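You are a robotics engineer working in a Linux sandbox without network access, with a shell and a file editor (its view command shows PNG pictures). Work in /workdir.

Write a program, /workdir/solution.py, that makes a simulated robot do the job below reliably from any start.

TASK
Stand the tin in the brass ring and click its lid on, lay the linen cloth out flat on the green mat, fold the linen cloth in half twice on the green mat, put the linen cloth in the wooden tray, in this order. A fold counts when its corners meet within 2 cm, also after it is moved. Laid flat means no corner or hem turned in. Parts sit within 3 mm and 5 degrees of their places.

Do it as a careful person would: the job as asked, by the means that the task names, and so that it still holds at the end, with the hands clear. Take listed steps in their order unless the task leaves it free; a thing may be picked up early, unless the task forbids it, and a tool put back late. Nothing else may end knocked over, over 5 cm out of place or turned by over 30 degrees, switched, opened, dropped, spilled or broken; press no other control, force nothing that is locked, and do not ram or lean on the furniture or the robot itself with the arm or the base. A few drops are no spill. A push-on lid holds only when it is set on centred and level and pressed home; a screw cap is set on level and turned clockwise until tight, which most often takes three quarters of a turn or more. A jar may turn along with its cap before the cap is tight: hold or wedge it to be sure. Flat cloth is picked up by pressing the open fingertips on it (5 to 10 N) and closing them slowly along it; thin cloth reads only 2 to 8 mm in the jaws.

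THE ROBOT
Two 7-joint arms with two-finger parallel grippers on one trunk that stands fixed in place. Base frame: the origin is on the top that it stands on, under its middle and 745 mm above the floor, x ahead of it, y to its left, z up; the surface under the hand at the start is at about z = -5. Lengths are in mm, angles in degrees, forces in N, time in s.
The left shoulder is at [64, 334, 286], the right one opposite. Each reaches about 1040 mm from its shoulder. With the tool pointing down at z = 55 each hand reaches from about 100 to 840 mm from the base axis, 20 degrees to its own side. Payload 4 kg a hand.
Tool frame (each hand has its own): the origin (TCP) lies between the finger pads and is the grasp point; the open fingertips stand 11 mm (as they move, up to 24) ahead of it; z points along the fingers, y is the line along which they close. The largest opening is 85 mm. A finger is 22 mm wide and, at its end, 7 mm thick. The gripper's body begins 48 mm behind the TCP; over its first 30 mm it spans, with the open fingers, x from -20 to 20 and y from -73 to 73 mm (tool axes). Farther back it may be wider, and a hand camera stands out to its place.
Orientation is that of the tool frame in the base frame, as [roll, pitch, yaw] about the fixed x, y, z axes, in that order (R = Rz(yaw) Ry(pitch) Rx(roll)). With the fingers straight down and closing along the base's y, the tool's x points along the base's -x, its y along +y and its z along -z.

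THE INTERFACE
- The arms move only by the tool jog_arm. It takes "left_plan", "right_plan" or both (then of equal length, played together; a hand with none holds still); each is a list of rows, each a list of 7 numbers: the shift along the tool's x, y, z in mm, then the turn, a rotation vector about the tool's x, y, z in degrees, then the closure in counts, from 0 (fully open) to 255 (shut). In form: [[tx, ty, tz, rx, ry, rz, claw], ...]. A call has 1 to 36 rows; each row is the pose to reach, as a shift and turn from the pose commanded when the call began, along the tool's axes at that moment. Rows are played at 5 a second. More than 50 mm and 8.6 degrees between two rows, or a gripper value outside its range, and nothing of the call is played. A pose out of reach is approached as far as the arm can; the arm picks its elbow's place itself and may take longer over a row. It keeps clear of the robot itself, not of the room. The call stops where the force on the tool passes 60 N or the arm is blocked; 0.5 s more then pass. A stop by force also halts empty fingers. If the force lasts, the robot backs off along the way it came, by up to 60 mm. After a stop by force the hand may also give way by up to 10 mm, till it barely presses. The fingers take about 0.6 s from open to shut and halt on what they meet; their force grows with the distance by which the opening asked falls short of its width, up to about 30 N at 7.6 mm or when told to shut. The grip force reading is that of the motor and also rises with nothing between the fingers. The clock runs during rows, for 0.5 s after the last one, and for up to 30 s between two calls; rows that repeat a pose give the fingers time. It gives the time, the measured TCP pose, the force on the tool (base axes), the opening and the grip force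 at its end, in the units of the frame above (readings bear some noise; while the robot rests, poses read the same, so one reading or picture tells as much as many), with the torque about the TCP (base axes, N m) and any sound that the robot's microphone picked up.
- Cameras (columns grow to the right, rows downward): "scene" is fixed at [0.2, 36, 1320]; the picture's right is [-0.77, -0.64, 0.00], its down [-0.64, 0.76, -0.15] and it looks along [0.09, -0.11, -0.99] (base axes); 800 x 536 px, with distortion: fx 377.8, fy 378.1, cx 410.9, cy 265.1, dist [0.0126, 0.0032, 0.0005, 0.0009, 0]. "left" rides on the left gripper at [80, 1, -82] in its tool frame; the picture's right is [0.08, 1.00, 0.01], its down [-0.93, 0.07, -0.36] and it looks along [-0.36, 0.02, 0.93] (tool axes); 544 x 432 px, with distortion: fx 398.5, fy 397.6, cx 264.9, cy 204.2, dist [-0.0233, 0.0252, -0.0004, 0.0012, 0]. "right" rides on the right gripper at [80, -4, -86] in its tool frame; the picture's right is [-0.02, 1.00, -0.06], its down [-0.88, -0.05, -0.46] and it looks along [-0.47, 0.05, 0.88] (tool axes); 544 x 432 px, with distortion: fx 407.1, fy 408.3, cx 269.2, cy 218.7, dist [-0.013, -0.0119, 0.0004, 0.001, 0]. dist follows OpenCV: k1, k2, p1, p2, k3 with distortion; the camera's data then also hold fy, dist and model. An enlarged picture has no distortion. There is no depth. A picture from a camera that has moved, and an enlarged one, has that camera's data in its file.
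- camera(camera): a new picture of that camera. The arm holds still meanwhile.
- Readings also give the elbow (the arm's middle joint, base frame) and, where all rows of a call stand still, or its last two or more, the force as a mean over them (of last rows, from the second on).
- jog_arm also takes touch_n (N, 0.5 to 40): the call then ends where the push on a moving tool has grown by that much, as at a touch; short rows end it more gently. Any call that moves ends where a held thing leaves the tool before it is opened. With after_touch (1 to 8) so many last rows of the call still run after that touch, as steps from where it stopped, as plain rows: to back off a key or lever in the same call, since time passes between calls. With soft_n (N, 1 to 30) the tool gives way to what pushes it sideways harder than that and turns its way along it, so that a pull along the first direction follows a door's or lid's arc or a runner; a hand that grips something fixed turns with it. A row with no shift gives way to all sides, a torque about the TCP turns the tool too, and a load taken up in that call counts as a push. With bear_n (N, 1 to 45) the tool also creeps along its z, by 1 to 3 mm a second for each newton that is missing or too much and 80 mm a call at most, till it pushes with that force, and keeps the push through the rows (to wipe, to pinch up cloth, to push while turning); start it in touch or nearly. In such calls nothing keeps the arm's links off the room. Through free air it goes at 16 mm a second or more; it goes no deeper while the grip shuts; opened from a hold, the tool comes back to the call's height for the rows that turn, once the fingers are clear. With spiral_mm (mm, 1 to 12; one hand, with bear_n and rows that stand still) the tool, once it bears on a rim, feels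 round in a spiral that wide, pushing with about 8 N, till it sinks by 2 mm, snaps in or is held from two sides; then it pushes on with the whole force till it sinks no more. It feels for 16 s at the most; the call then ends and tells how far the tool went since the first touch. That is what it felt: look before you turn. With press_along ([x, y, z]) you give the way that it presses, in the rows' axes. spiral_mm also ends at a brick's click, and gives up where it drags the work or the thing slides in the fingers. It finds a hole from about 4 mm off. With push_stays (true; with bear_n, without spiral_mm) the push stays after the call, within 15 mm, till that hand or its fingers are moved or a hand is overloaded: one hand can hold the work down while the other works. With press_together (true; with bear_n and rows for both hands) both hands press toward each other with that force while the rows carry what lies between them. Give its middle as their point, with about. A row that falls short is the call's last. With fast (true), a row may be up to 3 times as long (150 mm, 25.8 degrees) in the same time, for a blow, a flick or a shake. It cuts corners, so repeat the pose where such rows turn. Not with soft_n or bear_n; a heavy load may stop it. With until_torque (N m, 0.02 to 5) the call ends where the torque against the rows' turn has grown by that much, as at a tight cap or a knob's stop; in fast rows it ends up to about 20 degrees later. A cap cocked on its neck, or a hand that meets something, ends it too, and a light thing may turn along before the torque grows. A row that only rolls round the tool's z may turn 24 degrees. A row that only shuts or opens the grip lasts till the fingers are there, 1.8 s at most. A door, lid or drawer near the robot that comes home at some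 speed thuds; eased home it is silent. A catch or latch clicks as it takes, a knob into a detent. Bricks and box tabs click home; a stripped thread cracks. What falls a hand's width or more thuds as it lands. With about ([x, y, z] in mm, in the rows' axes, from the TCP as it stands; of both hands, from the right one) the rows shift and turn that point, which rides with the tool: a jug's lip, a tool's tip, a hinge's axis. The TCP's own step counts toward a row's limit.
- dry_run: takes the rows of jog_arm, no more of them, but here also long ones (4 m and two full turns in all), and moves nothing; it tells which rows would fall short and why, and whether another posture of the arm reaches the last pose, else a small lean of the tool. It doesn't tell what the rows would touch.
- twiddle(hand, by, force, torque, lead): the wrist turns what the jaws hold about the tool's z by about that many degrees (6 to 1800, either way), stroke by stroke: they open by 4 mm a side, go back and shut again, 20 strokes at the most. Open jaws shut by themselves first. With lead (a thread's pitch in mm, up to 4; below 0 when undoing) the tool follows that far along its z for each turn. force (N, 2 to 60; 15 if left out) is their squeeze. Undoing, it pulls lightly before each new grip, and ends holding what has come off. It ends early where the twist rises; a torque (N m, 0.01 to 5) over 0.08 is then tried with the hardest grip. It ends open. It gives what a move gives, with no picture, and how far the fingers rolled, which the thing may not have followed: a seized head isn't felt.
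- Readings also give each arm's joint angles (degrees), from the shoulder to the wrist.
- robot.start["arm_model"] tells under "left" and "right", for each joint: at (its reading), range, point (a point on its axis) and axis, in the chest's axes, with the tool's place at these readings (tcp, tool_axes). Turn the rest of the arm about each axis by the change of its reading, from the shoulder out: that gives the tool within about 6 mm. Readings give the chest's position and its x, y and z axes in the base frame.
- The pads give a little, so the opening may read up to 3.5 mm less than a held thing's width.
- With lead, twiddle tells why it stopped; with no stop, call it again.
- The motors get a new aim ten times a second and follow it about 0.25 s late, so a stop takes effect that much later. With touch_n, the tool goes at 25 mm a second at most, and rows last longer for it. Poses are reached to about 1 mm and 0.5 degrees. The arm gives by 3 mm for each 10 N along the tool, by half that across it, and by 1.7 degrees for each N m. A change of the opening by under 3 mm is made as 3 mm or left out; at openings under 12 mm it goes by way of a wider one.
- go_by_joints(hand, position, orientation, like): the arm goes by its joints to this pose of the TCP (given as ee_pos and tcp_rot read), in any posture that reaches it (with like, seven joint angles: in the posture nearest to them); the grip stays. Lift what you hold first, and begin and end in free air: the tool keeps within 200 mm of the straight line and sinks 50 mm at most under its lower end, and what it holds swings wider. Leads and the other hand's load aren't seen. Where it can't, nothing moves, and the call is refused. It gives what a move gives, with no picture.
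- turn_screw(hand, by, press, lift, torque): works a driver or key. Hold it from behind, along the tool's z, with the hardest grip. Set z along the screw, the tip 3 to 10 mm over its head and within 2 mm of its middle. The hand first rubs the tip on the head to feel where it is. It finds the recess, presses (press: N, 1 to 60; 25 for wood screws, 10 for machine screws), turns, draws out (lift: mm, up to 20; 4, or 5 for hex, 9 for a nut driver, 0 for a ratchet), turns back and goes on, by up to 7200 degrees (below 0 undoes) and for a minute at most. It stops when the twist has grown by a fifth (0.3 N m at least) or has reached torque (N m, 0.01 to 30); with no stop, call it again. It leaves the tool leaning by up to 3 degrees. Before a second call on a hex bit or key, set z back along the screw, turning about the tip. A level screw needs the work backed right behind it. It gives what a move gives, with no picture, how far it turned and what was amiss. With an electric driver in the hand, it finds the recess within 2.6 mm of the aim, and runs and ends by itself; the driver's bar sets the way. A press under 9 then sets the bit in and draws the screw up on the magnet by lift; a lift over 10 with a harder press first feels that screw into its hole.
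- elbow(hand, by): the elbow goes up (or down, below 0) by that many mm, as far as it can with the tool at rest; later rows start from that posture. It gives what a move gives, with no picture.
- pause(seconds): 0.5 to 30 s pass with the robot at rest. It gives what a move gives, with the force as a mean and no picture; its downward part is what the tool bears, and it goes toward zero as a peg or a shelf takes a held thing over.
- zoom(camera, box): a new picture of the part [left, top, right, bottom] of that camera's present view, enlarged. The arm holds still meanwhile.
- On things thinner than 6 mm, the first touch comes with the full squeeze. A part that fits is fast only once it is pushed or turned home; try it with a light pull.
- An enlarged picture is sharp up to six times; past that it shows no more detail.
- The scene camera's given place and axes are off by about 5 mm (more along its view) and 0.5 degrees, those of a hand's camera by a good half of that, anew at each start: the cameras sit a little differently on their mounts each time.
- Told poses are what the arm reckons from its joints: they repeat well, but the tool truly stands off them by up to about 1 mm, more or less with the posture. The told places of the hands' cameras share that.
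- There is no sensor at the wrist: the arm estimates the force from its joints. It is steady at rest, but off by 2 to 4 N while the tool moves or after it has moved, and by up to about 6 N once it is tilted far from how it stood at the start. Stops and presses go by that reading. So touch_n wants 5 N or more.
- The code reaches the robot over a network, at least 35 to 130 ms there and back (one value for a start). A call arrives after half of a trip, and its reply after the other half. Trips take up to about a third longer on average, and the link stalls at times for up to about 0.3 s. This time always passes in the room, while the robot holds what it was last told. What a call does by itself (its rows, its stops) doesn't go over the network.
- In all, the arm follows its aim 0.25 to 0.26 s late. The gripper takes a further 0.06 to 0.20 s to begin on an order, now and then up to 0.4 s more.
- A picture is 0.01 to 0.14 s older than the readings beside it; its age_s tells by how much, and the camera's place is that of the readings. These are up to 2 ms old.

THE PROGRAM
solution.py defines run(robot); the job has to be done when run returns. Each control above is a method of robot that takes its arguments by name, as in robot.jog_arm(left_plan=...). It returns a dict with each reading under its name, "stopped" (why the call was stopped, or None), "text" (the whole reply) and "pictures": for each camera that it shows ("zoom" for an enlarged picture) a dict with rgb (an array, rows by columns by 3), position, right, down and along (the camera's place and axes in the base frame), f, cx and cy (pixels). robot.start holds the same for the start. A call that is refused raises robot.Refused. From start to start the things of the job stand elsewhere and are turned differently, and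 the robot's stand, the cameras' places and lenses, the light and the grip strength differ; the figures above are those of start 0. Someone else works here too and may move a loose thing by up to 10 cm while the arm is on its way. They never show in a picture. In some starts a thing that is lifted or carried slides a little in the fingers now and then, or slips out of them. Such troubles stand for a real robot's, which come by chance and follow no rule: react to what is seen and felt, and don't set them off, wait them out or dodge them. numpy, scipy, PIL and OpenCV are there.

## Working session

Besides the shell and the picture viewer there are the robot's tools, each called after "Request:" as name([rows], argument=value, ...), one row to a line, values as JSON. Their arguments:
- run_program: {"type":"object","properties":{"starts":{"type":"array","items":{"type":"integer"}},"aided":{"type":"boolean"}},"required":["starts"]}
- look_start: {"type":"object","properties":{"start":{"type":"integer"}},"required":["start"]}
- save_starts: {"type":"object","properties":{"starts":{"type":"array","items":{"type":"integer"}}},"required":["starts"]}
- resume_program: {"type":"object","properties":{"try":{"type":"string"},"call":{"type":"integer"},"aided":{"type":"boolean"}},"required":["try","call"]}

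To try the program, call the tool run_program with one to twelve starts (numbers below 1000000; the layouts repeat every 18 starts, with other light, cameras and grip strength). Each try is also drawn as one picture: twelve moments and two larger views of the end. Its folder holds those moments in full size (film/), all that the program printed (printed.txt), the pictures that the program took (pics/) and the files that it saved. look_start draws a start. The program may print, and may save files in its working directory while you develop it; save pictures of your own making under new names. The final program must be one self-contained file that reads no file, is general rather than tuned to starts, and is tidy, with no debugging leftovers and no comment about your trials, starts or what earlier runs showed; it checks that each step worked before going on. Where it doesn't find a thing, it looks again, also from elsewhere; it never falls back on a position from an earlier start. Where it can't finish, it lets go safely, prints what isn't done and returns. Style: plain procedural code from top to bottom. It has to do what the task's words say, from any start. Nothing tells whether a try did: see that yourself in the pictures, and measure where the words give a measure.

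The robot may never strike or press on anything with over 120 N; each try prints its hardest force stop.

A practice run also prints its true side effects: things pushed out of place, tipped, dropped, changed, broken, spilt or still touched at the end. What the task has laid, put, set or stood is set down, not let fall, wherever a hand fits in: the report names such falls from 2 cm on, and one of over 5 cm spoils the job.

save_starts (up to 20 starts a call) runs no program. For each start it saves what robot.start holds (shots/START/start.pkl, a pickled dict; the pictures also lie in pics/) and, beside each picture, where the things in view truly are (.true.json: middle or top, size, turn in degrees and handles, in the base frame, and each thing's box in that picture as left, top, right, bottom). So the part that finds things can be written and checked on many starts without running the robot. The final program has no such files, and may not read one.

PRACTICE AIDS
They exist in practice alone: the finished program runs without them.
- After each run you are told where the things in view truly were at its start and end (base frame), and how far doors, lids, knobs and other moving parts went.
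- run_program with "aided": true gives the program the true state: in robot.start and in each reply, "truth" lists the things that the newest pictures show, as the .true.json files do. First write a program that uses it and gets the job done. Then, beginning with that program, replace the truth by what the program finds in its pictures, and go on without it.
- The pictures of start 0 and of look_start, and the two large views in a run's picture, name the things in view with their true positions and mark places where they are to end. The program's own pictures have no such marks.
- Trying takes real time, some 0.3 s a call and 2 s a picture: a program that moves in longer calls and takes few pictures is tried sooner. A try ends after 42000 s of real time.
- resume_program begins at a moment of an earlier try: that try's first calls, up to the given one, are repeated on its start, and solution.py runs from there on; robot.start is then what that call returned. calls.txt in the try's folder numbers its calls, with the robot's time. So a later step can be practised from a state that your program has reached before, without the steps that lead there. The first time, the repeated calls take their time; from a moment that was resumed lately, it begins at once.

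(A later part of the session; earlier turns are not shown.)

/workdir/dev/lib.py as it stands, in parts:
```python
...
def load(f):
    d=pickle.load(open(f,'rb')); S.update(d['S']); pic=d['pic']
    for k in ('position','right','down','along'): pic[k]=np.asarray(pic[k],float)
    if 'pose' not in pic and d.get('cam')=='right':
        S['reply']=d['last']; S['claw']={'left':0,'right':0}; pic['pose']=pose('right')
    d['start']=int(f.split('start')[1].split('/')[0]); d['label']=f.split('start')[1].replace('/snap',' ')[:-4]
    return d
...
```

```bash
cd /workdir && cat src/b_vision.py src/d_clothsee.py
```

```text
# ---------------------------------------------------------------- pictures

def reframed(picture, origin, axes):
    """The picture with its camera's place and axes carried out of the frame given."""
    turned = {key: axes @ picture[key] for key in ('right', 'down', 'along')}
    return dict(picture, position=origin + axes @ picture['position'], **turned)


def with_mount_error(shot, error):
    """A hand camera's picture, with the camera shifted and turned on its bracket."""
    axes = tool_axes(shot['pose'])
    turn = Rotation.from_rotvec(axes @ error[3:], degrees=True).as_matrix()
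    return reframed(shot, shot['position'] + axes @ error[:3] - turn @ shot['position'], turn)


def snap(hand='right'):
    """A new picture from a hand's camera."""
    reply = S['robot'].camera(camera=hand)
    shot = with_mount_error(dict(reply['pictures'][hand], pose=pose(hand)), S['mount error'] * (hand == 'right'))
    log_shot(shot, reply)
    return shot


def view_pose(xy, height, yaw):
    """A pose of the right hand whose camera looks at xy from about straight above, or None."""
    mount = S['mount']
    ray = unit(mount['along'] - .12 * mount['down'])
    q = np.array([0, 0, 0, yaw, 0, 0, 0.])
    aim = tool_axes(q) @ ray
    upright = -unit(aim[:2]) * np.degrees(np.arccos(-aim[2]))
    for slant in (0, 4, -4, 8, -8, 12, -12, 16, -16, 20, -20, 25, -25, 30):
        q[4:6] = upright + unit(xy - FOOT['right']) * slant
        aim = tool_axes(q) @ ray
        q[:3] = lifted(xy, S['z0']) + aim * height / aim[2] - tool_axes(q) @ mount['position']
        if in_reach('right', q):
            return q
    return None


def look_at(xy, height, turn=0):
    """Take the right hand's camera over xy, its picture's top toward the mat's front, and take a picture."""
    for extra in (0, -20, 20, -45, 45, -90):
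        q = view_pose(xy, height, heading(-S['v']) % 360 + turn + extra)
        if q is not None:
            if length((pose('right') - q)[:6]) > 3 or S['claw']['right']:
                jump('right', q)
            return snap()
    raise GiveUp('the camera cannot be taken to where it has to look')


def project(picture, points):
    d = np.asarray(points, float) - picture['position']
    depth = np.maximum(d @ picture['along'], 1)
    x, y = d @ picture['right'] / depth, d @ picture['down'] / depth
    if picture.get('dist') is not None:
        k1, k2, p1, p2, k3 = picture['dist']
        r = np.minimum(x * x + y * y, 3)
        grown = 1 + k1 * r + k2 * r * r + k3 * r ** 3
        x, y = x * grown + 2 * p1 * x * y + p2 * (r + 2 * x * x), y * grown + p1 * (r + 2 * y * y) + 2 * p2 * x * y
    return np.stack([picture['cx'] + picture['f'] * x, picture['cy'] + picture.get('fy', picture['f']) * y], -1)


def sample(picture, xy, z):
    """The logarithm of the colours at a 2D array of points on a level plane, and which of them are in view."""
    pixels = np.float32(project(picture, lifted(xy, z)))
    seen = ((pixels > 1) & (pixels < np.array(picture['rgb'].shape[1::-1]) - 2)).all(-1)
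    rgb = cv2.remap(np.float32(picture['rgb']), pixels, None, cv2.INTER_LINEAR, borderMode=cv2.BORDER_REPLICATE)
    return np.log(rgb + 8), seen


def shadow(picture, points, z):
    """Where points appear on the level plane z."""
    eye, points = np.asarray(picture['position']), np.asarray(points, float)
    return (eye + (points - eye) * ((eye[2] - z) / np.maximum(eye[2] - points[..., 2], 20))[..., None])[..., :2]


def covered(view, points):
    """The cells of a plan view inside the convex hull of these points."""
    cells = np.clip((np.asarray(points) - view['grid'][0, 0]) / view['step'], -9000, 9000)
    mask = np.zeros(view['seen'].shape, np.uint8)
    return cv2.fillConvexPoly(mask, cv2.convexHull(np.int32(np.round(cells))), 1) > 0


def cells(view, points):
    ij = np.int32(np.round((np.asarray(points) - view['grid'][0, 0]) / view['step']))
    ij = np.clip(ij, 0, len(view['grid']) - 1)
    return ij[..., 1], ij[..., 0]


def plan_view(picture, middle, half, z, step=1):
    """The picture redrawn as seen from straight above, with its own hand's fingers counted as not seen."""
    ticks = np.arange(-half, half + 1, step, dtype=float)
    grid = np.stack(np.meshgrid(ticks, ticks), -1) + middle
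    colour, seen = sample(picture, grid, z)
    view = dict(picture=picture, grid=grid, step=step, z=z, colour=blur(colour, .8), seen=seen)
    if 'pose' in picture:
        q = picture['pose']
        for side in (-1, 1):
            finger = np.array([[x, side * y, d] for x in (-15, 15) for y in (39, 66) for d in (-50, 14)])
            view['seen'] &= ~covered(view, shadow(picture, q[:3] + finger @ tool_axes(q).T, z))
    return view


def blur(image, sigma):
    return cv2.GaussianBlur(np.float32(image), (0, 0), sigma)


def grown(mask, by):
    """The mask widened by so many cells, or narrowed if that is below zero."""
    if by < 0:
        return ~grown(~mask, -by)
    return cv2.distanceTransform(np.uint8(~mask), cv2.DIST_L2, 5) <= by


def largest(mask):
    count, labels, stats, _ = cv2.connectedComponentsWithStats(np.uint8(mask))
    return labels == 1 + np.argmax(stats[1:, cv2.CC_STAT_AREA]) if count > 1 else mask


def outline(view, mask):
    """The outline of a mask, anticlockwise, with a point at every step."""
    points = max(cv2.findContours(np.uint8(mask), cv2.RETR_EXTERNAL, cv2.CHAIN_APPROX_NONE)[0], key=len)[:, 0]
    if cv2.contourArea(points, True) < 0:
        points = points[::-1]
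    points = ndimage.gaussian_filter1d(np.float64(points), 1.2, axis=0, mode='wrap')
    points = np.vstack([points, points[:1]])
    run = np.r_[0, np.cumsum(np.linalg.norm(np.diff(points, axis=0), axis=1))]
    even = np.stack([np.interp(np.arange(run[-1]), run, points[:, k]) for k in (0, 1)], -1)
    return view['grid'][0, 0] + even * view['step']


def fit_rectangle(points, angles, slack):
    """The rectangle whose sides run through most outline points: (middle, angle, size, share of points on it)."""
    middle, best = (points.min(0) + points.max(0)) / 2, None
    for angle in angles:
        sides, share = [], 0
        for normal in way(angle + np.array([0, 180, 90, 270])):
            reach = (points - middle) @ normal
            votes = ndimage.gaussian_filter1d(np.float64(np.bincount(np.int32(reach[reach > 10] + .5))), slack,
                                              mode='constant')
            sides.append(np.argmax(votes))
            share += votes.max() * 2.5 * slack / len(points)
        if best is None or share > best[3]:
            shift = way(angle) * (sides[0] - sides[1]) / 2 + way(angle + 90) * (sides[2] - sides[3]) / 2
            best = middle + shift, angle, np.array([sides[0] + sides[1], sides[2] + sides[3]], float), share
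    return best


def corners_of(middle, angle, size):
    halves = np.array([[1, 1], [-1, 1], [-1, -1], [1, -1]]) * size / 2
    return middle + halves @ way(np.array([angle, angle + 90]))


# ---------------------------------------------------------------- the mat, the tray and the round things

GREEN = np.float32([-.65, 1, -.35])

MAT_SIZE = np.array([960, 680])
TRAY_FLOOR, TRAY_RIM, TRAY_WALL = 6, 24, 6.5

# For each round thing: the usual height of its top over the mat and the mix of colours in which it stands out.
ROUND = {'ring': (18, [-1, 2, 0]), 'tin': (36, [0, 1, 0]), 'lid': (18, [1, -1.7, .7]), 'lid on the tin': (40, [1, -1.7, .7])}


def find_round(name, picture):
    """Where a round thing appears at its usual height: (xy, radius), or None."""
    height, mix = ROUND[name]
    z = S['z0'] + height
    middle = shadow(picture, picture['position'] + picture['along'] * 100, z)
    view = plan_view(picture, middle, int(min(.9 * (picture['position'][2] - z), 380)), z, 1.5)
    image = view['colour'] @ np.float32(mix)

    def around(radius):
        return np.array([np.roll(image, -np.int32(np.round(d[::-1] * radius / 1.5)), (0, 1))
                         for d in way(np.arange(0, 360, 22.5))])

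    best = 0
    inside = grown(view['seen'], -20)
    for radius in (27, 29.5, 32, 34.5) if name == 'ring' else (24.5, 27, 29.5):
        if name == 'ring':
            steps = around(radius) - np.maximum(around(radius - 6), around(radius + 6))
        else:
            steps = (np.minimum(around(radius - 5), around(radius - 9) + .2)
                     - np.maximum(around(radius + 5), around(radius + 13)))
        score = np.sort(steps, 0)[2:7].mean(0) * inside
        if score.max() > best:
            best, xy, found = score.max(), view['grid'][np.unravel_index(score.argmax(), score.shape)], radius
    log('    round', name, round(float(best), 2))
    return fit_circle(name, picture, xy, found) if best > .18 else None


def fit_circle(name, picture, xy, radius):
    """Fit the ring's bright top, the tin's rim or the circle that is printed on the lid."""
    rays = way(np.arange(0, 360, 5.))
    share, sigma, order = {'ring': (1, 25, 2), 'tin': (1, 7, 1)}.get(name, (.85, 7, 2))
    radius *= share
    for span in (4, .8):
        radii = radius + np.arange(-18, 18, .1)
        colour, _ = sample(picture, xy + rays[:, None] * radii[:, None], S['z0'] + ROUND[name][0])
        profile = colour @ ROUND['ring'][1] if name == 'ring' else colour[..., 1]
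        answer = -ndimage.gaussian_filter1d(profile - profile.mean(), sigma, axis=1, order=order, truncate=5)
        answer = np.sqrt(np.maximum(answer, 0))
        ticks = np.linspace(-span, span, 17)
        trials = np.stack(np.meshgrid(ticks, ticks, ticks), -1).reshape(-1, 3)
        columns = np.int32(180.5 + 10 * (trials[:, :2] @ rays.T + trials[:, 2:]))
        best = trials[answer[np.arange(len(rays)), columns].sum(1).argmax()]
        xy, radius = xy + best[:2], radius + best[2]
    return xy, radius / share


def find_mat(picture, share):
    """The direction of the green mat's long sides and the points of the mat that are in view, or None."""
    view = plan_view(picture, np.array([150., -50.]), 900, S['z0'], 3)
    green = view['colour'][..., 1] - view['colour'][..., 0]
    near = view['seen'] & (np.linalg.norm(view['grid'] - [150, -50], axis=-1) < 200)
    mat, rest = np.percentile(green[near], 60), np.percentile(green[view['seen']], 45)
    glaring = view['colour'][..., 0] > np.log(252)
    mask = grown(grown(view['seen'] & ~glaring & (green > rest + share * (mat - rest)), -4), 4)
    mask &= largest(grown(mask, 12))
    if mat - rest < .08 or mask.sum() * view['step'] ** 2 < 150000:
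        return None
    angle = fit_rectangle(outline(view, grown(grown(mask, 20), -20)), np.arange(0, 90, .5), 4)[1]
    points = view['grid'][mask]
    angle = max(angle, angle + 90, key=lambda a: np.std(points @ way(a)))
    size = np.ptp(np.percentile(points @ way(np.array([angle, angle + 90])).T, [.3, 99.7], axis=0), axis=0)
    return (angle, points) if np.abs(size / MAT_SIZE - .98).max() < .07 else None


def find_mat_edge(picture, point, outward):
    """The exact line of one of the mat's edges near a guess: a point on it and its outward direction."""
    along, out = np.arange(-260, 261, 4.)[:, None, None], np.arange(-45, 46.)
    best = -1
    for angle in heading(outward) + np.arange(-2, 2.1, .25):
        colour, seen = sample(picture, point + along * way(angle + 90) + out[:, None] * way(angle), S['z0'])
        drop = -ndimage.gaussian_filter1d(colour[..., 1] - colour[..., 0], 1.5, axis=1, order=1)
        drop = (np.clip(drop, -.1, .1) * seen).sum(0)
        if drop.max() > best:
            best, line = drop.max(), (point + out[drop.argmax()] * way(angle), way(angle))
    return line


def find_tray(picture, ring):
    """The rectangle of the tray's rim: the patch of wood in which the ring stands."""
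    view = plan_view(picture, ring, 340, S['z0'] + TRAY_RIM)
    tint = view['colour'] @ np.float32([[1, 0], [-1, 1], [0, -1]])
    away = np.linalg.norm(view['grid'] - ring, axis=-1)
    wood = np.median(tint[(away > 40) & (away < 60)], axis=0)
    mask = view['seen'] & (np.linalg.norm((tint - wood) * [1, .6], axis=-1) < .16)
    mask |= view['seen'] & (tint[..., 0] > wood[0])
    mask = largest(grown(grown(ndimage.binary_fill_holes(grown(mask, 2) | (away < 38)), -52), 50))
    if mask.sum() < 30000:
        return None
    middle, angle, size, share = fit_rectangle(outline(view, mask), np.arange(0, 90, .5), 1.5)
    if size[0] < size[1]:
        angle, size = angle + 90, size[::-1]
    if way(angle) @ (middle - ring) < 0:
        angle += 180
    log('    tray', middle.round(), angle, size, round(share, 2), round(size[0] / 2 - way(angle) @ (middle - ring)))
    ring_to_end = size[0] / 2 - way(angle) @ (middle - ring)
    return (middle, angle, size) if 30 < ring_to_end < 56 and 1.2 < size[0] / size[1] < 1.42 else None


# ---------------------------------------------------------------- seeing the cloth

def circle(middle, radius, z):
    return lifted(np.asarray(middle) + radius * way(np.arange(0, 360, 20)), z)


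def open_mat(view):
    """The cells of a plan view in which nothing but the mat or the cloth can show."""
    z0, picture = S['z0'], view['picture']
    free = covered(view, [spot(along, out) for along in (S['end'], S['far end']) for out in (0, S['back'] - S['front'])])
    tray = corners_of(*S['tray'])
    hiding = [[lifted(tray, z0), lifted(tray, z0 + TRAY_RIM + 2)],
              [circle([0, 0], 58, z0), circle([-60, 0], 58, z0), circle([10, 0], 62, z0 + 90), circle([-30, 0], 40, 350)]]
    hiding += [[circle(foot, 76, z0), circle(foot, 62, 330)] for foot in FOOT.values()]
    for body in hiding:
        free &= ~covered(view, shadow(picture, np.vstack(body), z0))
    return grown(free & view['seen'], -4)


def find_stripes(picture, middle):
    """Points on the cloth's blue stripes, wherever it lies, or None."""
    view = plan_view(picture, middle, 400, S['z0'] + 12)
    blue = blur(view['colour'][..., 2] - view['colour'][..., 0], 1)
    light = view['colour'][..., 2]
    thin = cv2.morphologyEx(blue, cv2.MORPH_TOPHAT, cv2.getStructuringElement(cv2.MORPH_ELLIPSE, (13, 13)))
    dark = cv2.morphologyEx(view['colour'][..., 0], cv2.MORPH_BLACKHAT, np.ones((13, 13)))
    stripes = grown(view['seen'], -8) & (thin > .04) & (dark > .04) & (light > np.median(light[view['seen']]) + .05)
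    stripes &= cv2.morphologyEx(light, cv2.MORPH_BLACKHAT, np.ones((13, 13))) < 2 * thin
    density = blur(stripes, 35)
    if density.max() < .02:
        return None
    labels = ndimage.label(grown(stripes & (blur(stripes, 5) > .12), 22))[0]
    return view['grid'][stripes & (labels == np.argmax(np.bincount(labels[stripes])[1:]) + 1)]


def mat_view(picture, earlier=None):
    """A plan view of the place of work. A further picture only fills in what the earlier view did not show."""
    view = plan_view(picture, spot(S['work'], -175), 400, S['z0'] + 2)
    view['free'] = open_mat(view)
    if earlier is not None:
        cast = np.median((earlier['colour'] - view['colour'])[earlier['free'] & view['free']], axis=0)
        view['colour'] = np.where(earlier['free'][..., None], earlier['colour'], view['colour'] + cast)
        view.update(picture=earlier['picture'], seen=view['seen'] | earlier['seen'], free=view['free'] | earlier['free'])
    return view


def find_cloth(view):
    """The cloth's shape where it lies on the open mat, or None."""
    free = view['free']
    green = blur(view['colour'] @ GREEN, .6)
    top = np.percentile(green[free], 90)
    values, cut = np.clip(green[free], top - .45, top), top - .12
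    for _ in range(8):
        if not (values < cut).any():
            return None
        cut = (np.median(values[values < cut]) + np.median(values[values >= cut])) / 2
    pale = grown(grown(free & (green < cut), -2), 2)
    core = largest(grown(pale, -7))
    if core.sum() < 3000:
        return None
    mask = ndimage.binary_fill_holes(largest(pale & grown(core, 30)))
    red = view['colour'][..., 0]
    if np.median(red[mask & ~grown(mask, -9)]) - np.median(red[free & grown(mask, 9) & ~mask]) < .2:
        return None
    edge = outline(view, mask)
    blue = blur(view['colour'][..., 2] - view['colour'][..., 0], 1.2)
    slope = (cv2.Sobel(blue, cv2.CV_32F, 1, 0) + 1j * cv2.Sobel(blue, cv2.CV_32F, 0, 1)) * grown(mask, -4)
    cloth = dict(view, mask=mask, edge=edge, hidden=~grown(free, -3)[cells(view, edge)],
                 middle=view['grid'][mask].mean(0), stripes=-slope ** 2)
    stripes = (blur(cloth['stripes'].real, 10) + 1j * blur(cloth['stripes'].imag, 10))[cells(view, edge)]
    along = (np.roll(edge, -10, 0) - np.roll(edge, 10, 0)) @ [1, 1j]
    cloth['with the weave'] = np.exp(-(wrap(np.degrees(np.angle(along) - np.angle(stripes) / 2), 90) / 12) ** 2 / 2)
    cloth['tips'] = find_tips(cloth)
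    return cloth


def find_cloth_in_bay(picture):
    """The cloth's outline against the wood of the tray's large bay, or None."""
    middle, angle, size = S['bay']
    view = plan_view(picture, middle, 170, S['z0'] + TRAY_FLOOR + 3)
    bay, blue = covered(view, corners_of(middle, angle, size + 4)) & view['seen'], view['colour'][..., 2]
    wood, linen = np.percentile(blue[bay], [12, 60])
    if linen - wood < .4:
        return None
    edge = outline(view, grown(grown(bay & (blue > .35 * wood + .65 * linen), -2), 2))
    return dict(view, edge=edge, hidden=~grown(bay, -2)[cells(view, edge)])


def fit_line(points):
    """A line through points: its middle, its direction and the points' mean distance from it."""
    middle = points.mean(0)
    _, spread, axes = np.linalg.svd(points - middle, full_matrices=False)
    return middle, axes[0] * np.sign(axes[0] @ (points[-1] - points[0]) + 1e-9), spread[1] / np.sqrt(len(points))


def crossing(first, second):
    return first[0] + first[1] * cross(second[0] - first[0], second[1]) / (cross(first[1], second[1]) + 1e-9)


def find_tips(cloth):
    """The points of the outline, each with a measure of how much it looks like one of the cloth's own corners."""
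    edge, count = cloth['edge'], len(cloth['edge'])

    def bend(near, far):
        before, after = np.roll(edge, near, 0) - np.roll(edge, far, 0), np.roll(edge, -far, 0) - np.roll(edge, -near, 0)
        return np.degrees(np.arctan2(cross(before, after), (before * after).sum(1)))

    tips = []
    for i in np.flatnonzero((bend(0, 9) == ndimage.maximum_filter1d(bend(0, 9), 25, mode='wrap')) & (bend(3, 16) > 35)):
        if cloth['hidden'][(i + np.arange(-8, 9)) % count].any():
            continue
        sides = [fit_line(edge[(i + sign * np.arange(4, 34)) % count]) for sign in (1, -1)]
        angle = max((heading(sides[1][1]) - heading(sides[0][1]) + 60) % 360 - 60, 0)
        inner = edge[i] + way(heading(sides[0][1]) + angle / 2) * 12
        stripes = cloth['stripes'][covered(cloth, circle(inner, 30, 0)[:, :2])]
        order = abs(stripes.sum()) / (np.abs(stripes).sum() + 1e-9)
        skew = max(abs(wrap(heading(side[1]) - np.degrees(np.angle(stripes.sum())) / 2, 90)) for side in sides)
        blunt = length(crossing(*sides) - edge[i])
        faults = [(angle - 90) / 18, skew / 14, max(side[2] for side in sides) / 1.3, max(blunt - 2, 0) / 2.5, (1 - order) / .35]
        tips.append(dict(index=i, at=edge[i], corner=float(np.exp(-np.square(faults).sum() / 2))))
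    return tips


def four_sides(cloth):
    """The quadrangle that fits the outline: its corners, and how far the outline strays from its sides and each corner."""
    edge = cloth['edge']
    angle = cv2.minAreaRect(np.float32(edge))[2]
    ends = [np.argmax(edge @ way(angle + 45 + 90 * k)) for k in range(4)]
    runs = [edge[(a + np.arange(max((b - a) % len(edge), 20))) % len(edge)][6:-6] for a, b in zip(ends, np.roll(ends, -1))]
    lines = [fit_line(run) for run in runs]
    corners = np.array([crossing(lines[k - 1], lines[k]) for k in range(4)])
    wavy = max(np.abs(cross(run - line[0], line[1])).max() for run, line in zip(runs, lines))
    blunt = ((corners - edge[ends]) * way(angle + 45 + 90 * np.arange(4))).sum(1)
    return corners, wavy, blunt


def tips_of(cloth, corners):
    """The points of the outline that stand out farthest toward these corners."""
    return np.array([cloth['edge'][np.argmax(cloth['edge'] @ (corner - corners.mean(0)))] for corner in corners])


def side_lengths(corners):
    return np.linalg.norm(np.roll(corners, -1, 0) - corners, axis=1)


def hem_beyond(picture, point, outward, reach):
    """How far beyond a point the cloth ends, going by the step in the blue light, in which its stripes hardly show."""
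    along, out = np.arange(-12, 13.)[:, None, None], np.arange(-reach, reach, .5)
    colour, seen = sample(picture, point + along * way(heading(outward) + 90) + out[:, None] * outward, S['z0'] + 2)
    return out[(ndimage.gaussian_filter1d(colour[..., 2], 3, axis=1, order=1) * seen).sum(0).argmin()]


def look_at_cloth(aim, height):
    """The cloth on the mat as seen from above, or None. If a part of it is out of view, look there too."""
    park('left')
    log_tag('cloth')
    cloth = None
    for _ in range(3):
        cloth = find_cloth(mat_view(look_at(aim, height), cloth))
        if cloth is None:
            break
        unseen = ~grown(cloth['seen'], -9)[cells(cloth, cloth['edge'])]
        if not unseen.any():
            break
        aim = aim + unit(cloth['edge'][unseen].mean(0) - aim) * 80
    log_cloth(cloth)
    return cloth
```

```bash
cd /workdir && cat runs/063_start145/log.txt | cut -c1-220 | tail -30; ls runs/063_start145/pics | head -50; cat runs/063_start148/log.txt | cut -c1-220 | head -50
```

```text
mat 133.5 358.4 -545.73 -8.0
  snap 10  call 28 t 71.2
    round tin 0.42
  snap 11  call 30 t 73.8
    round tin 0.48
  at tin [568.8, -322.6] 27.9
    TRUE wax tin {'centre': [569.0, -322.0, 15.0], 'size': [57.0, 57.0, 32.0], 'yaw': 134.0, 'tilt': 0, 'foot_top_z': [-1.0, 31.0]}
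    TRUE tin lid {'centre': [515.0, -250.0, 5.0], 'size': [59.0, 59.0, 13.0], 'yaw': 134.0, 'tilt': 0, 'foot_top_z': [-1.0, 12.0]}
  snap 12  call 32 t 75.6
    round ring 0.46
  at ring [652.1, -392.0] 32.4
    TRUE wax tin {'centre': [569.0, -322.0, 15.0], 'size': [57.0, 57.0, 32.0], 'yaw': 134.0, 'tilt': 0, 'foot_top_z': [-1.0, 31.0]}
    TRUE tin lid {'centre': [515.0, -250.0, 5.0], 'size': [59.0, 59.0, 13.0], 'yaw': 134.0, 'tilt': 0, 'foot_top_z': [-1.0, 12.0]}
  snap 13  call 34 t 77.7
    round lid 0.16
  snap 14  call 36 t 78.9
    round lid 0.15
  snap 15  call 38 t 81.8
    round lid 0.05
  snap 16  call 40 t 86.9
    round lid 0.16
  snap 17  call 42 t 89.2
    round lid 0.04
  snap 18  call 44 t 93.3
    round lid 0.16
  snap 19  call 46 t 95.8
    round lid 0.04
GiveUp: the lid was not found
END l t 95.8 rt 97 call 46 [450.1, 400.1, 230.2, 100.2, -0.1, 0.1, 0.0] F [-0.2, -1.2, -0.1] w 85.1 0.0 J [-11, 17, 0, 102, 0, 62, 90]
END r t 95.8 rt 97 call 46 [491.2, -627.9, 310.5, 223.6, 9.8, 14.1, 0.0] F [0.2, 0.5, 0.4] w 84.8 0.1 J [-44, 32, 0, 66, -17, 86, 90]
000_left.json
000_left.png
000_right.json
000_right.png
000_scene.json
000_scene.png
002_scene.json
002_scene.png
013_right.json
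013_right.png
015_right.json
015_right.png
018_right.json
018_right.png
021_right.json
021_right.png
024_right.json
024_right.png
026_right.json
026_right.png
029_right.json
029_right.png
031_right.json
031_right.png
034_right.json
034_right.png
036_right.json
036_right.png
038_right.json
038_right.png
041_right.json
041_right.png
043_right.json
043_right.png
046_right.json
046_right.png
048_right.json
048_right.png
051_right.json
051_right.png
053_right.json
053_right.png
056_right.json
056_right.png
058_right.json
058_right.png
mat 129.0 356.22 -656.1 -6.3
  snap 1  call 10 t 24.9
    round ring 0.68
  snap 2  call 12 t 27.4
    round ring 0.58
    round lid 0.34
  snap 3  call 14 t 30.7
    round ring 0.59
    round lid 0.04
  snap 4  call 16 t 38.5
    round ring 0.57
    round lid 0.02
  snap 5  call 18 t 43.4
    round ring 0.61
    round lid 0.02
  snap 6  call 20 t 45.1
    round ring 0.63
    round lid 0.36
calibration 7 [-0.67, -1.55, -0.96, -0.31, -0.23, -0.02] [697.3, -547.2, 11.2, 574.9, -390.7, 11.9] [0.2, 0.2, 0.1, -0.1, -0.2, -0.2, -0.1, 0.2, 0.1, -0.1, -0.3, 0.0, 0.1, -0.1]
  snap 7  call 22 t 56.5
    round ring 0.6
    tray [643.0, -444.0] 128.5 [317.0, 243.0] 0.73 44
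bay [617.5, -411.9] 128.5 [221.5, 230.0] {'name': 'wooden tray', 'top': [619.0, -413.0, 0.0], 'size': [222.0, 228.0], 'yaw': 128.0}
  snap 8  call 24 t 60.2
  snap 9  call 26 t 64.6
mat 128.75 357.92 -659.51 -6.3
  snap 10  call 28 t 67.5
    round tin 0.56
  snap 11  call 30 t 70.7
    round tin 0.58
  at tin [621.9, -469.2] 27.6
    TRUE wax tin {'centre': [623.0, -469.0, 16.0], 'size': [57.0, 57.0, 32.0], 'yaw': 128.0, 'tilt': 0, 'foot_top_z': [0.0, 32.0]}
    TRUE tin lid {'centre': [576.0, -392.0, 6.0], 'size': [59.0, 59.0, 13.0], 'yaw': 128.0, 'tilt': 0, 'foot_top_z': [0.0, 13.0]}
  snap 12  call 32 t 72.7
    round ring 0.51
  at ring [697.6, -547.6] 32.0
    TRUE wax tin {'centre': [623.0, -469.0, 16.0], 'size': [57.0, 57.0, 32.0], 'yaw': 128.0, 'tilt': 0, 'foot_top_z': [0.0, 32.0]}
    TRUE tin lid {'centre': [576.0, -392.0, 6.0], 'size': [59.0, 59.0, 13.0], 'yaw': 128.0, 'tilt': 0, 'foot_top_z': [0.0, 13.0]}
  snap 13  call 34 t 74.7
    round lid 0.38
take tin 71.2 128.5 128.5 0
  snap 14  call 37 t 82.1
    round tin 0.47
gripped 5.8 r t 89.3 rt 82 call 40 [621.1, -469.3, 34.0, 128.2, 0.1, -0.0, 125.4] F [-0.6, -1.3, -1.0] w 57.3 36.2 J [-14, 52, 1, 77, -1, 51, -37]
   ! 91.6 {'stopped': 'stopped in row 10 (right hand): the held thing left the tool; the commanded pose is now the measured one'}
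  snap 15  call 46 t 101.7
    round tin 0.51
  snap 16  call 48 t 103.3
    round tin 0.65
  at tin [676.3, -522.0] 29.1
```

```bash
cd /workdir && python3 -c "
from PIL import Image
import pickle, numpy as np
ims=[]
for f in ['063_start145/snap13','063_start145/snap07','063_start148/snap15','063_start148/snap16']:
    d=pickle.load(open('runs/'+f+'.pkl','rb')); ims.append(d['pic']['rgb'])
Image.fromarray(np.vstack([np.hstack(ims[:2]),np.hstack(ims[2:])])).save('out/m1.png')
"; grep -n "round lid\|calibration" runs/063_start145/log.txt | head; sed -n 50,80p runs/063_start148/log.txt | cut -c1-200; cat runs/063_start148/calls.txt | sed -n 36,50p | cut -c1-200
```

```text
6:    round lid 0.13
9:    round lid 0.12
12:    round lid 0.04
15:    round lid 0.06
18:    round lid 0.16
19:calibration 5 [-2.0, 2.55, -0.83, -0.03, -0.24, -0.06] [651.8, -392.1, 9.9, 652.3, -388.0, 10.0] [-0.1, 0.0, 0.0, -0.0, 0.1, -0.1, -0.1, 0.1, 0.1, 0.1]
40:    round lid 0.16
42:    round lid 0.15
44:    round lid 0.05
46:    round lid 0.16
  at tin [676.3, -522.0] 29.1
    TRUE wax tin {'centre': [677.0, -522.0, 26.0], 'size': [57.0, 57.0, 32.0], 'yaw': 131.0, 'tilt': 3, 'foot_top_z': [9.0, 44.0]}
    TRUE tin lid {'centre': [576.0, -392.0, 6.0], 'size': [59.0, 59.0, 13.0], 'yaw': 128.0, 'tilt': 0, 'foot_top_z': [0.0, 13.0]}
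  snap 17  call 50 t 105.2
    round lid 0.38
take tin 71.2 128.5 128.5 0
  snap 18  call 53 t 112.5
    round tin 0.42
moved (array([ 670.96436445, -515.48643404]), np.float64(30.6))
  snap 19  call 56 t 120.1
    round tin 0.63
  at tin [676.4, -522.4] 29.1
    TRUE wax tin {'centre': [677.0, -522.0, 26.0], 'size': [57.0, 57.0, 32.0], 'yaw': 131.0, 'tilt': 3, 'foot_top_z': [9.0, 44.0]}
    TRUE tin lid {'centre': [576.0, -392.0, 6.0], 'size': [59.0, 59.0, 13.0], 'yaw': 128.0, 'tilt': 0, 'foot_top_z': [0.0, 13.0]}
  snap 20  call 58 t 121.9
    round lid 0.37
take tin 71.2 128.5 128.5 0
  snap 21  call 61 t 129.2
    round tin 0.43
moved (array([ 670.65396288, -515.21622505]), np.float64(30.6))
  snap 22  call 64 t 136.8
    round tin 0.63
  at tin [676.5, -522.1] 29.1
    TRUE wax tin {'centre': [677.0, -522.0, 26.0], 'size': [57.0, 57.0, 32.0], 'yaw': 131.0, 'tilt': 3, 'foot_top_z': [9.0, 44.0]}
    TRUE tin lid {'centre': [576.0, -392.0, 6.0], 'size': [59.0, 59.0, 13.0], 'yaw': 128.0, 'tilt': 0, 'foot_top_z': [0.0, 13.0]}
  snap 23  call 66 t 138.8
    round lid 0.36
take tin 71.2 128.5 128.5 0
  snap 24  call 69 t 146.0
    round tin 0.43
moved (array([ 670.86783324, -515.28175934]), np.float64(30.7))
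36 82.1 s jog_arm
37 82.2 s camera
38 84.6 s jog_arm
39 86.6 s jog_arm
40 89.3 s jog_arm
41 91.6 s jog_arm
42 93.2 s jog_arm
43 94.2 s jog_arm
44 100.7 s go_by_joints
45 101.7 s jog_arm
46 101.7 s camera
47 103.3 s go_by_joints
48 103.4 s camera
49 105.2 s go_by_joints
50 105.3 s camera
```

View /workdir/out/m1.png

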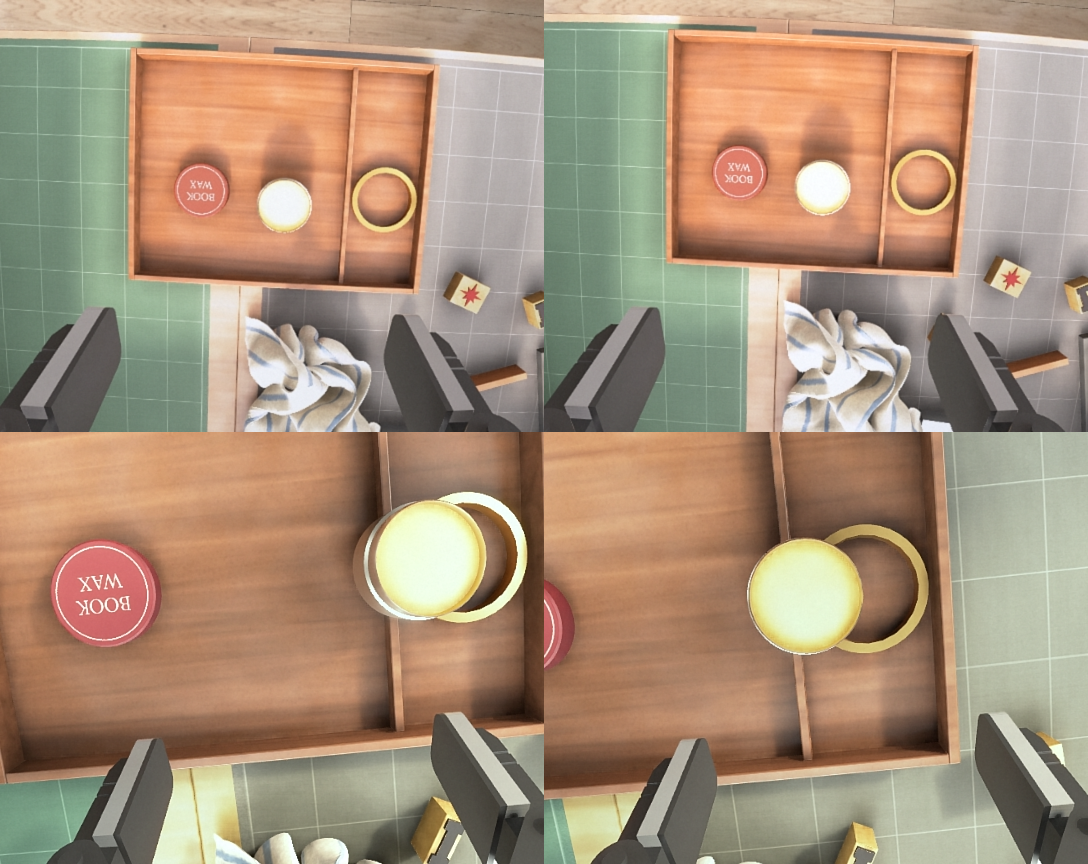

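```bash
cd /workdir && cat dev/crop.py; cat dev/raw2.py; grep -n "FOLD1" runs/063_start161/log.txt; awk '/FOLD1/{f=1} f' runs/063_start161/log.txt | cut -c1-230 | head -70
```

```text
import os; os.environ['QUIET']='1'
from lib import *
# crops round the corner stack in the picture after FOLD2
ims=[]
for r in sum([sorted(glob.glob(f'/workdir/runs/{p}_*')) for p in sys.argv[1].split(',')],[]):
    L=open(r+'/log.txt').read().split('\n')
    for i,l in enumerate(L):
        if l.startswith(sys.argv[2]):
            n=int([x for x in L[i:] if x.startswith('  snap')][0].split()[1])
            d=load(f'{r}/snap{n:02d}.pkl'); T=truth('linen cloth')
            if not T: continue
            P=np.array(T['own_corners']); c=np.median(P,0)[:2]
            t=np.arange(-50,50,.3); grid=c+t[None,:,None]*-S['u']+t[:,None,None]*-S['v']
            col,_=sample(d['pic'],grid,S['z0']+6); im=np.exp(col)-8; im=np.uint8(np.clip(im/np.percentile(im,97)*245,0,255))[...,::-1].copy()
            for k,p in enumerate(P[np.argsort(P[:,2])]):
                p=shadow(d['pic'],p,S['z0']+6)
                cv2.circle(im,(int((50-(p-c)@S['u'])/.3),int((50-(p-c)@S['v'])/.3)),3,[(0,0,255),(0,140,255),(255,0,255),(255,0,0)][k],1)
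            cv2.putText(im,d['label']+' '+str(np.sort(np.int32(P[:,2]-S['z0']))),(2,12),0,.42,(0,0,255),1); ims.append(im)
montage(ims[:15],5,'/workdir/out/m1.png')
import os; os.environ['QUIET']='1'
from lib import *
# usage: raw2.py '053_start114:33,34 ...' cols W ; raw snaps with true corners
ims=[]; W=int(sys.argv[3])
for part in sys.argv[1].split():
    r,idx=part.split(':')
    for i in idx.split(','):
        d=load(f'/workdir/runs/{r}/snap{int(i):02d}.pkl'); pic=d['pic']; im=pic['rgb'][...,::-1].copy(); T=truth('linen cloth')
        for k,p in enumerate(T['own_corners'] if T else []):
            cv2.circle(im,tuple(np.int32(project(pic,p))),3,[(0,0,255),(0,140,255),(255,0,255),(255,0,0)][k],1)
        im=cv2.resize(im,(W,int(W*im.shape[0]/im.shape[1])),interpolation=cv2.INTER_AREA); cv2.putText(im,d['label'],(2,12),0,.42,(0,0,255),1); ims.append(im)
montage(ims,int(sys.argv[2]),'/workdir/out/m1.png')
194:FOLD1
FOLD1
  snap 36 cloth call 318 t 766.7
CLOTH 0.49 top 11 [[12, -296, 1], [9, -297, 1], [-5, 28, -23], [0, 33, -19]]
   seen [294.0, 166.0, 301.0, 163.0] skew -5 -4 wavy 2.2 blunt 2.7 hidden 169 [[5, -4], [18, -298], [-154, -305], [-164, -4]]
NOTE excess [2.0, -1.0] wavy 2 blunt 3 gap 8
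overhangs {'left': np.float64(22.0), 'right': np.float64(19.0)}
tilts {'left': 33, 'right': 16} {'left': np.float64(22.834863341228754), 'right': np.float64(-5.521789588267971)}
under l t 779.0 rt 1407 call 321 [623.3, 22.3, 30.4, 109.1, -25.3, -30.4, 85.0] F [-1.5, 0.4, 1.3] w 56.8 0.1 J [12, 78, -2, 32, -33, 90, 64]
under r t 779.0 rt 1407 call 321 [641.1, -112.8, 19.0, 101.8, -16.7, 2.0, 51.1] F [0.6, 0.3, -2.4] w 68.0 0.0 J [18, 73, 3, 35, -9, 88, -93]
CLOTH 0.49 top 17 [[12, -296, 1], [9, -297, 1], [-6, 28, -22], [2, 17, 1]]
CLOTH 0.49 top 17 [[12, -296, 1], [9, -297, 1], [-5, 25, -24], [2, 17, 1]]
taken l t 782.7 rt 1419 call 324 [637.6, 26.8, 25.6, 109.2, -25.4, -29.9, 255.0] F [0.5, 1.6, 1.4] w 2.0 30.7 J [12, 82, -2, 23, -32, 95, 61]
taken r t 782.7 rt 1419 call 324 [653.5, -111.7, 24.9, 101.4, -16.3, 2.1, 255.0] F [4.1, 1.5, 2.9] w 11.9 27.9 J [18, 75, 3, 29, -10, 92, -94]
CLOTH 0.48 top 22 [[12, -292, 1], [8, -295, 1], [-8, 26, -26], [0, 6, 5]]
CLOTH 0.48 top 22 [[12, -292, 1], [8, -295, 1], [-8, 26, -26], [0, 6, 5]]
  snap 37 over call 328 t 789.3
  snap 38 over call 329 t 789.3
NOTE shift -0.5 -1.5 -2.5
CLOTH 0.27 top 61 [[13, -291, 1], [8, -295, 1], [-140, -116, 1], [13, -240, 42]]
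over l t 791.7 rt 1452 call 330 [357.5, -18.3, 30.6, 100.3, 4.2, -22.4, 255.0] F [1.1, 0.4, 2.1] w 2.0 30.6 J [24, 41, -22, 123, -42, 0, 83]
over r t 791.7 rt 1452 call 330 [389.1, -156.1, 29.3, 100.6, -0.9, 5.3, 255.0] F [1.2, -0.7, 0.4] w 11.9 27.8 J [22, 36, -2, 122, -11, 21, -92]
CLOTH 0.26 top 38 [[12, -292, 1], [8, -295, 1], [-123, -136, 7], [17, -262, 6]]
CLOTH 0.26 top 38 [[12, -292, 1], [8, -295, 1], [-123, -136, 7], [17, -262, 6]]
FOLD2 {'left': 0, 'right': 0}
  snap 39 cloth call 339 t 805.2
CLOTH 0.26 top 38 [[13, -291, 1], [8, -295, 1], [-123, -137, 7], [18, -293, 10]]
   seen [165.0, 172.0, 162.0, 169.0] skew -1 -4 wavy 2.5 blunt 3.7 hidden 0 [[8, -125], [20, -297], [-152, -304], [-160, -136]]
NOTE excess [2.0, 2.0, -1.0, -2.0] wavy 2 blunt 4 gap 211
pushed -2.1 l t 832.3 rt 1519 call 345 [460.7, 44.5, 6.8, 12.5, -0.3, -0.1, 0.0] F [-3.1, -0.3, 6.4] w 85.1 1.8 J [20, 50, -24, 96, 29, 40, 108]
CLOTH 0.25 top 32 [[105, 18, 1], [109, 15, 1], [-51, -109, 7], [107, 26, 10]]
  snap 40 cloth call 351 t 843.4
CLOTH 0.25 top 32 [[105, 24, -1], [108, 21, -1], [-50, -107, 7], [107, 33, 3]]
   seen [126.0, 163.0, 139.0, 171.0] skew -5 -4 wavy 3.7 blunt 2.7 hidden 174 [[114, -4], [117, -133], [-51, -142], [-61, -4]]
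NOTE excess [-2.0, 5.0] wavy 4 blunt 3 gap 210
overhangs {'left': np.float64(20.5), 'right': np.float64(11.5)}
pushed -1.9 l t 858.0 rt 1543 call 356 [476.7, 27.9, 6.9, 12.7, -0.0, 0.0, 0.0] F [-2.5, -2.7, 6.3] w 85.1 1.6 J [35, 49, -1, 92, 1, 39, 131]
CLOTH 0.25 top 32 [[105, 29, -9], [109, 26, -8], [-49, -94, 7], [109, 37, -10]]
  snap 41 cloth call 362 t 869.6
CLOTH 0.25 top 32 [[106, 31, -10], [110, 27, -9], [-49, -94, 7], [110, 38, -11]]
   seen [117.0, 161.0, 125.0, 171.0] skew -7 -5 wavy 2.7 blunt 3.0 hidden 175 [[116, -4], [118, -124], [-49, -128], [-58, -4]]
NOTE excess [-3.0, 5.0] wavy 3 blunt 3 gap 208
overhangs {'left': np.float64(25.0), 'right': np.float64(21.5)}
  snap 42 cloth call 364 t 873.3
    round lid on the tin 0.5
    tray [559.0, -339.0] 97.5 [284.0, 218.0] 0.62 40
bay [554.3, -303.0] 97.5 [198.4, 205.0] {'name': 'wooden tray', 'top': [554.0, -303.0, 2.0], 'size': [200.0, 206.0], 'yaw': 97.0}
tilts {'left': 54, 'right': 15} {'right': np.float64(-16.0), 'left': np.float64(43.0)}
under l t 889.5 rt 1569 call 368 [600.7, 134.3, 36.4, 125.2, -30.7, -56.7, 45.0] F [-1.2, 1.1, 0.8] w 70.0 0.1 J [-5, 82, -2, 43, -48, 98, 71]
under r t 889.5 rt 1569 call 368 [620.6, -12.5, 20.5, 100.1, -18.1, 12.7, 49.3] F [-1.4, 0.6, -2.2] w 68.3 0.1 J [21, 74, 1, 35, -19, 85, -97]
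CLOTH 0.25 top 31 [[104, 32, 20], [109, 27, 13], [-50, -93, 7], [103, 38, 31]]
CLOTH 0.25 top 31 [[104, 32, 20], [109, 27, 13], [-50, -93, 7], [103, 38, 31]]
taken l t 893.3 rt 1585 call 371 [624.2, 144.2, 14.7, 125.0, -31.4, -56.9, 255.0] F [-0.9, 0.8, 8.0] w 2.6 30.4 J [-5, 90, -2, 26, -49, 105, 65]
taken r t 893.3 rt 1585 call 371 [631.2, -12.7, 25.0, 100.5, -17.7, 12.9, 255.0] F [0.1, 2.8, 2.4] w 3.3 30.9 J [21, 75, 1, 30, -19, 88, -97]
CLOTH 0.23 top 32 [[100, 33, 19], [105, 27, 14], [-52, -78, 4], [101, 43, 26]]
CLOTH 0.23 top 32 [[100, 33, 19], [105, 27, 14], [-52, -78, 4], [101, 43, 26]]
hung l t 898.0 rt 1613 call 374 [565.8, 39.4, 203.4, 112.7, -9.4, -47.3, 255.0] F [0.5, -1.3, 0.8] w 2.3 30.7 J [4, 45, -4, 80, -49, 70, 84]
hung r t 898.0 rt 1613 call 374 [577.3, -116.5, 194.2, 102.5, -3.8, 15.4, 255.0] F [1.6, 2.5, -0.9] w 3.3 31.1 J [14, 39, 1, 74, -18, 68, -84]
CLOTH 0.09 top 218 [[12, -46, 209], [15, -49, 200], [-143, -83, 101], [12, -43, 218]]
in tray l t 908.5 rt 1665 call 378 [618.3, -211.8, 35.1, 107.1, -14.1, -46.8, 255.0] F [0.0, 0.9, 7.3] w 2.3 31.2 J [26, 79, -4, 34, -49, 66, 67]
in tray r t 908.5 rt 1665 call 378 [619.4, -368.3, 31.4, 97.5, -2.0, 15.8, 255.0] F [-1.4, 2.1, 2.9] w 3.3 31.1 J [-10, 54, 4, 76, -22, 58, -57]
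CLOTH 0.23 top 50 [[-246, -50, 41], [-241, -53, 32], [-391, -160, 9], [-244, -46, 50]]
TRAY
  snap 43 bay call 386 t 923.0
CLOTH 0.26 top 32 [[-246, -26, 7], [-243, -32, 7], [-390, -161, 10], [-249, -22, 21]]
   seen [169.0, 163.0, 156.0, 161.0] skew 3 2 wavy 4.5 blunt 5.0 hidden 31 [[-243, -18], [-207, -189], [-374, -218], [-406, -62]]
NOTE excess [4.0, -0.0, -11.0, -2.0] wavy 4 blunt 5 gap 199
END l t 923.0 rt 1681 call 386 [450.4, 400.1, 231.1, 107.7, -0.2, 0.0, 0.0] F [0.0, -0.4, -1.9] w 85.1 0.1 J [-11, 17, 0, 102, 0, 62, 82]
END r t 923.0 rt 1681 call 386 [505.4, -317.6, 260.5, 192.6, 13.9, 4.0, 0.0] F [2.0, -0.6, -1.3] w 85.1 0.1 J [-4, 12, -3, 104, -5, 50, 16]
```

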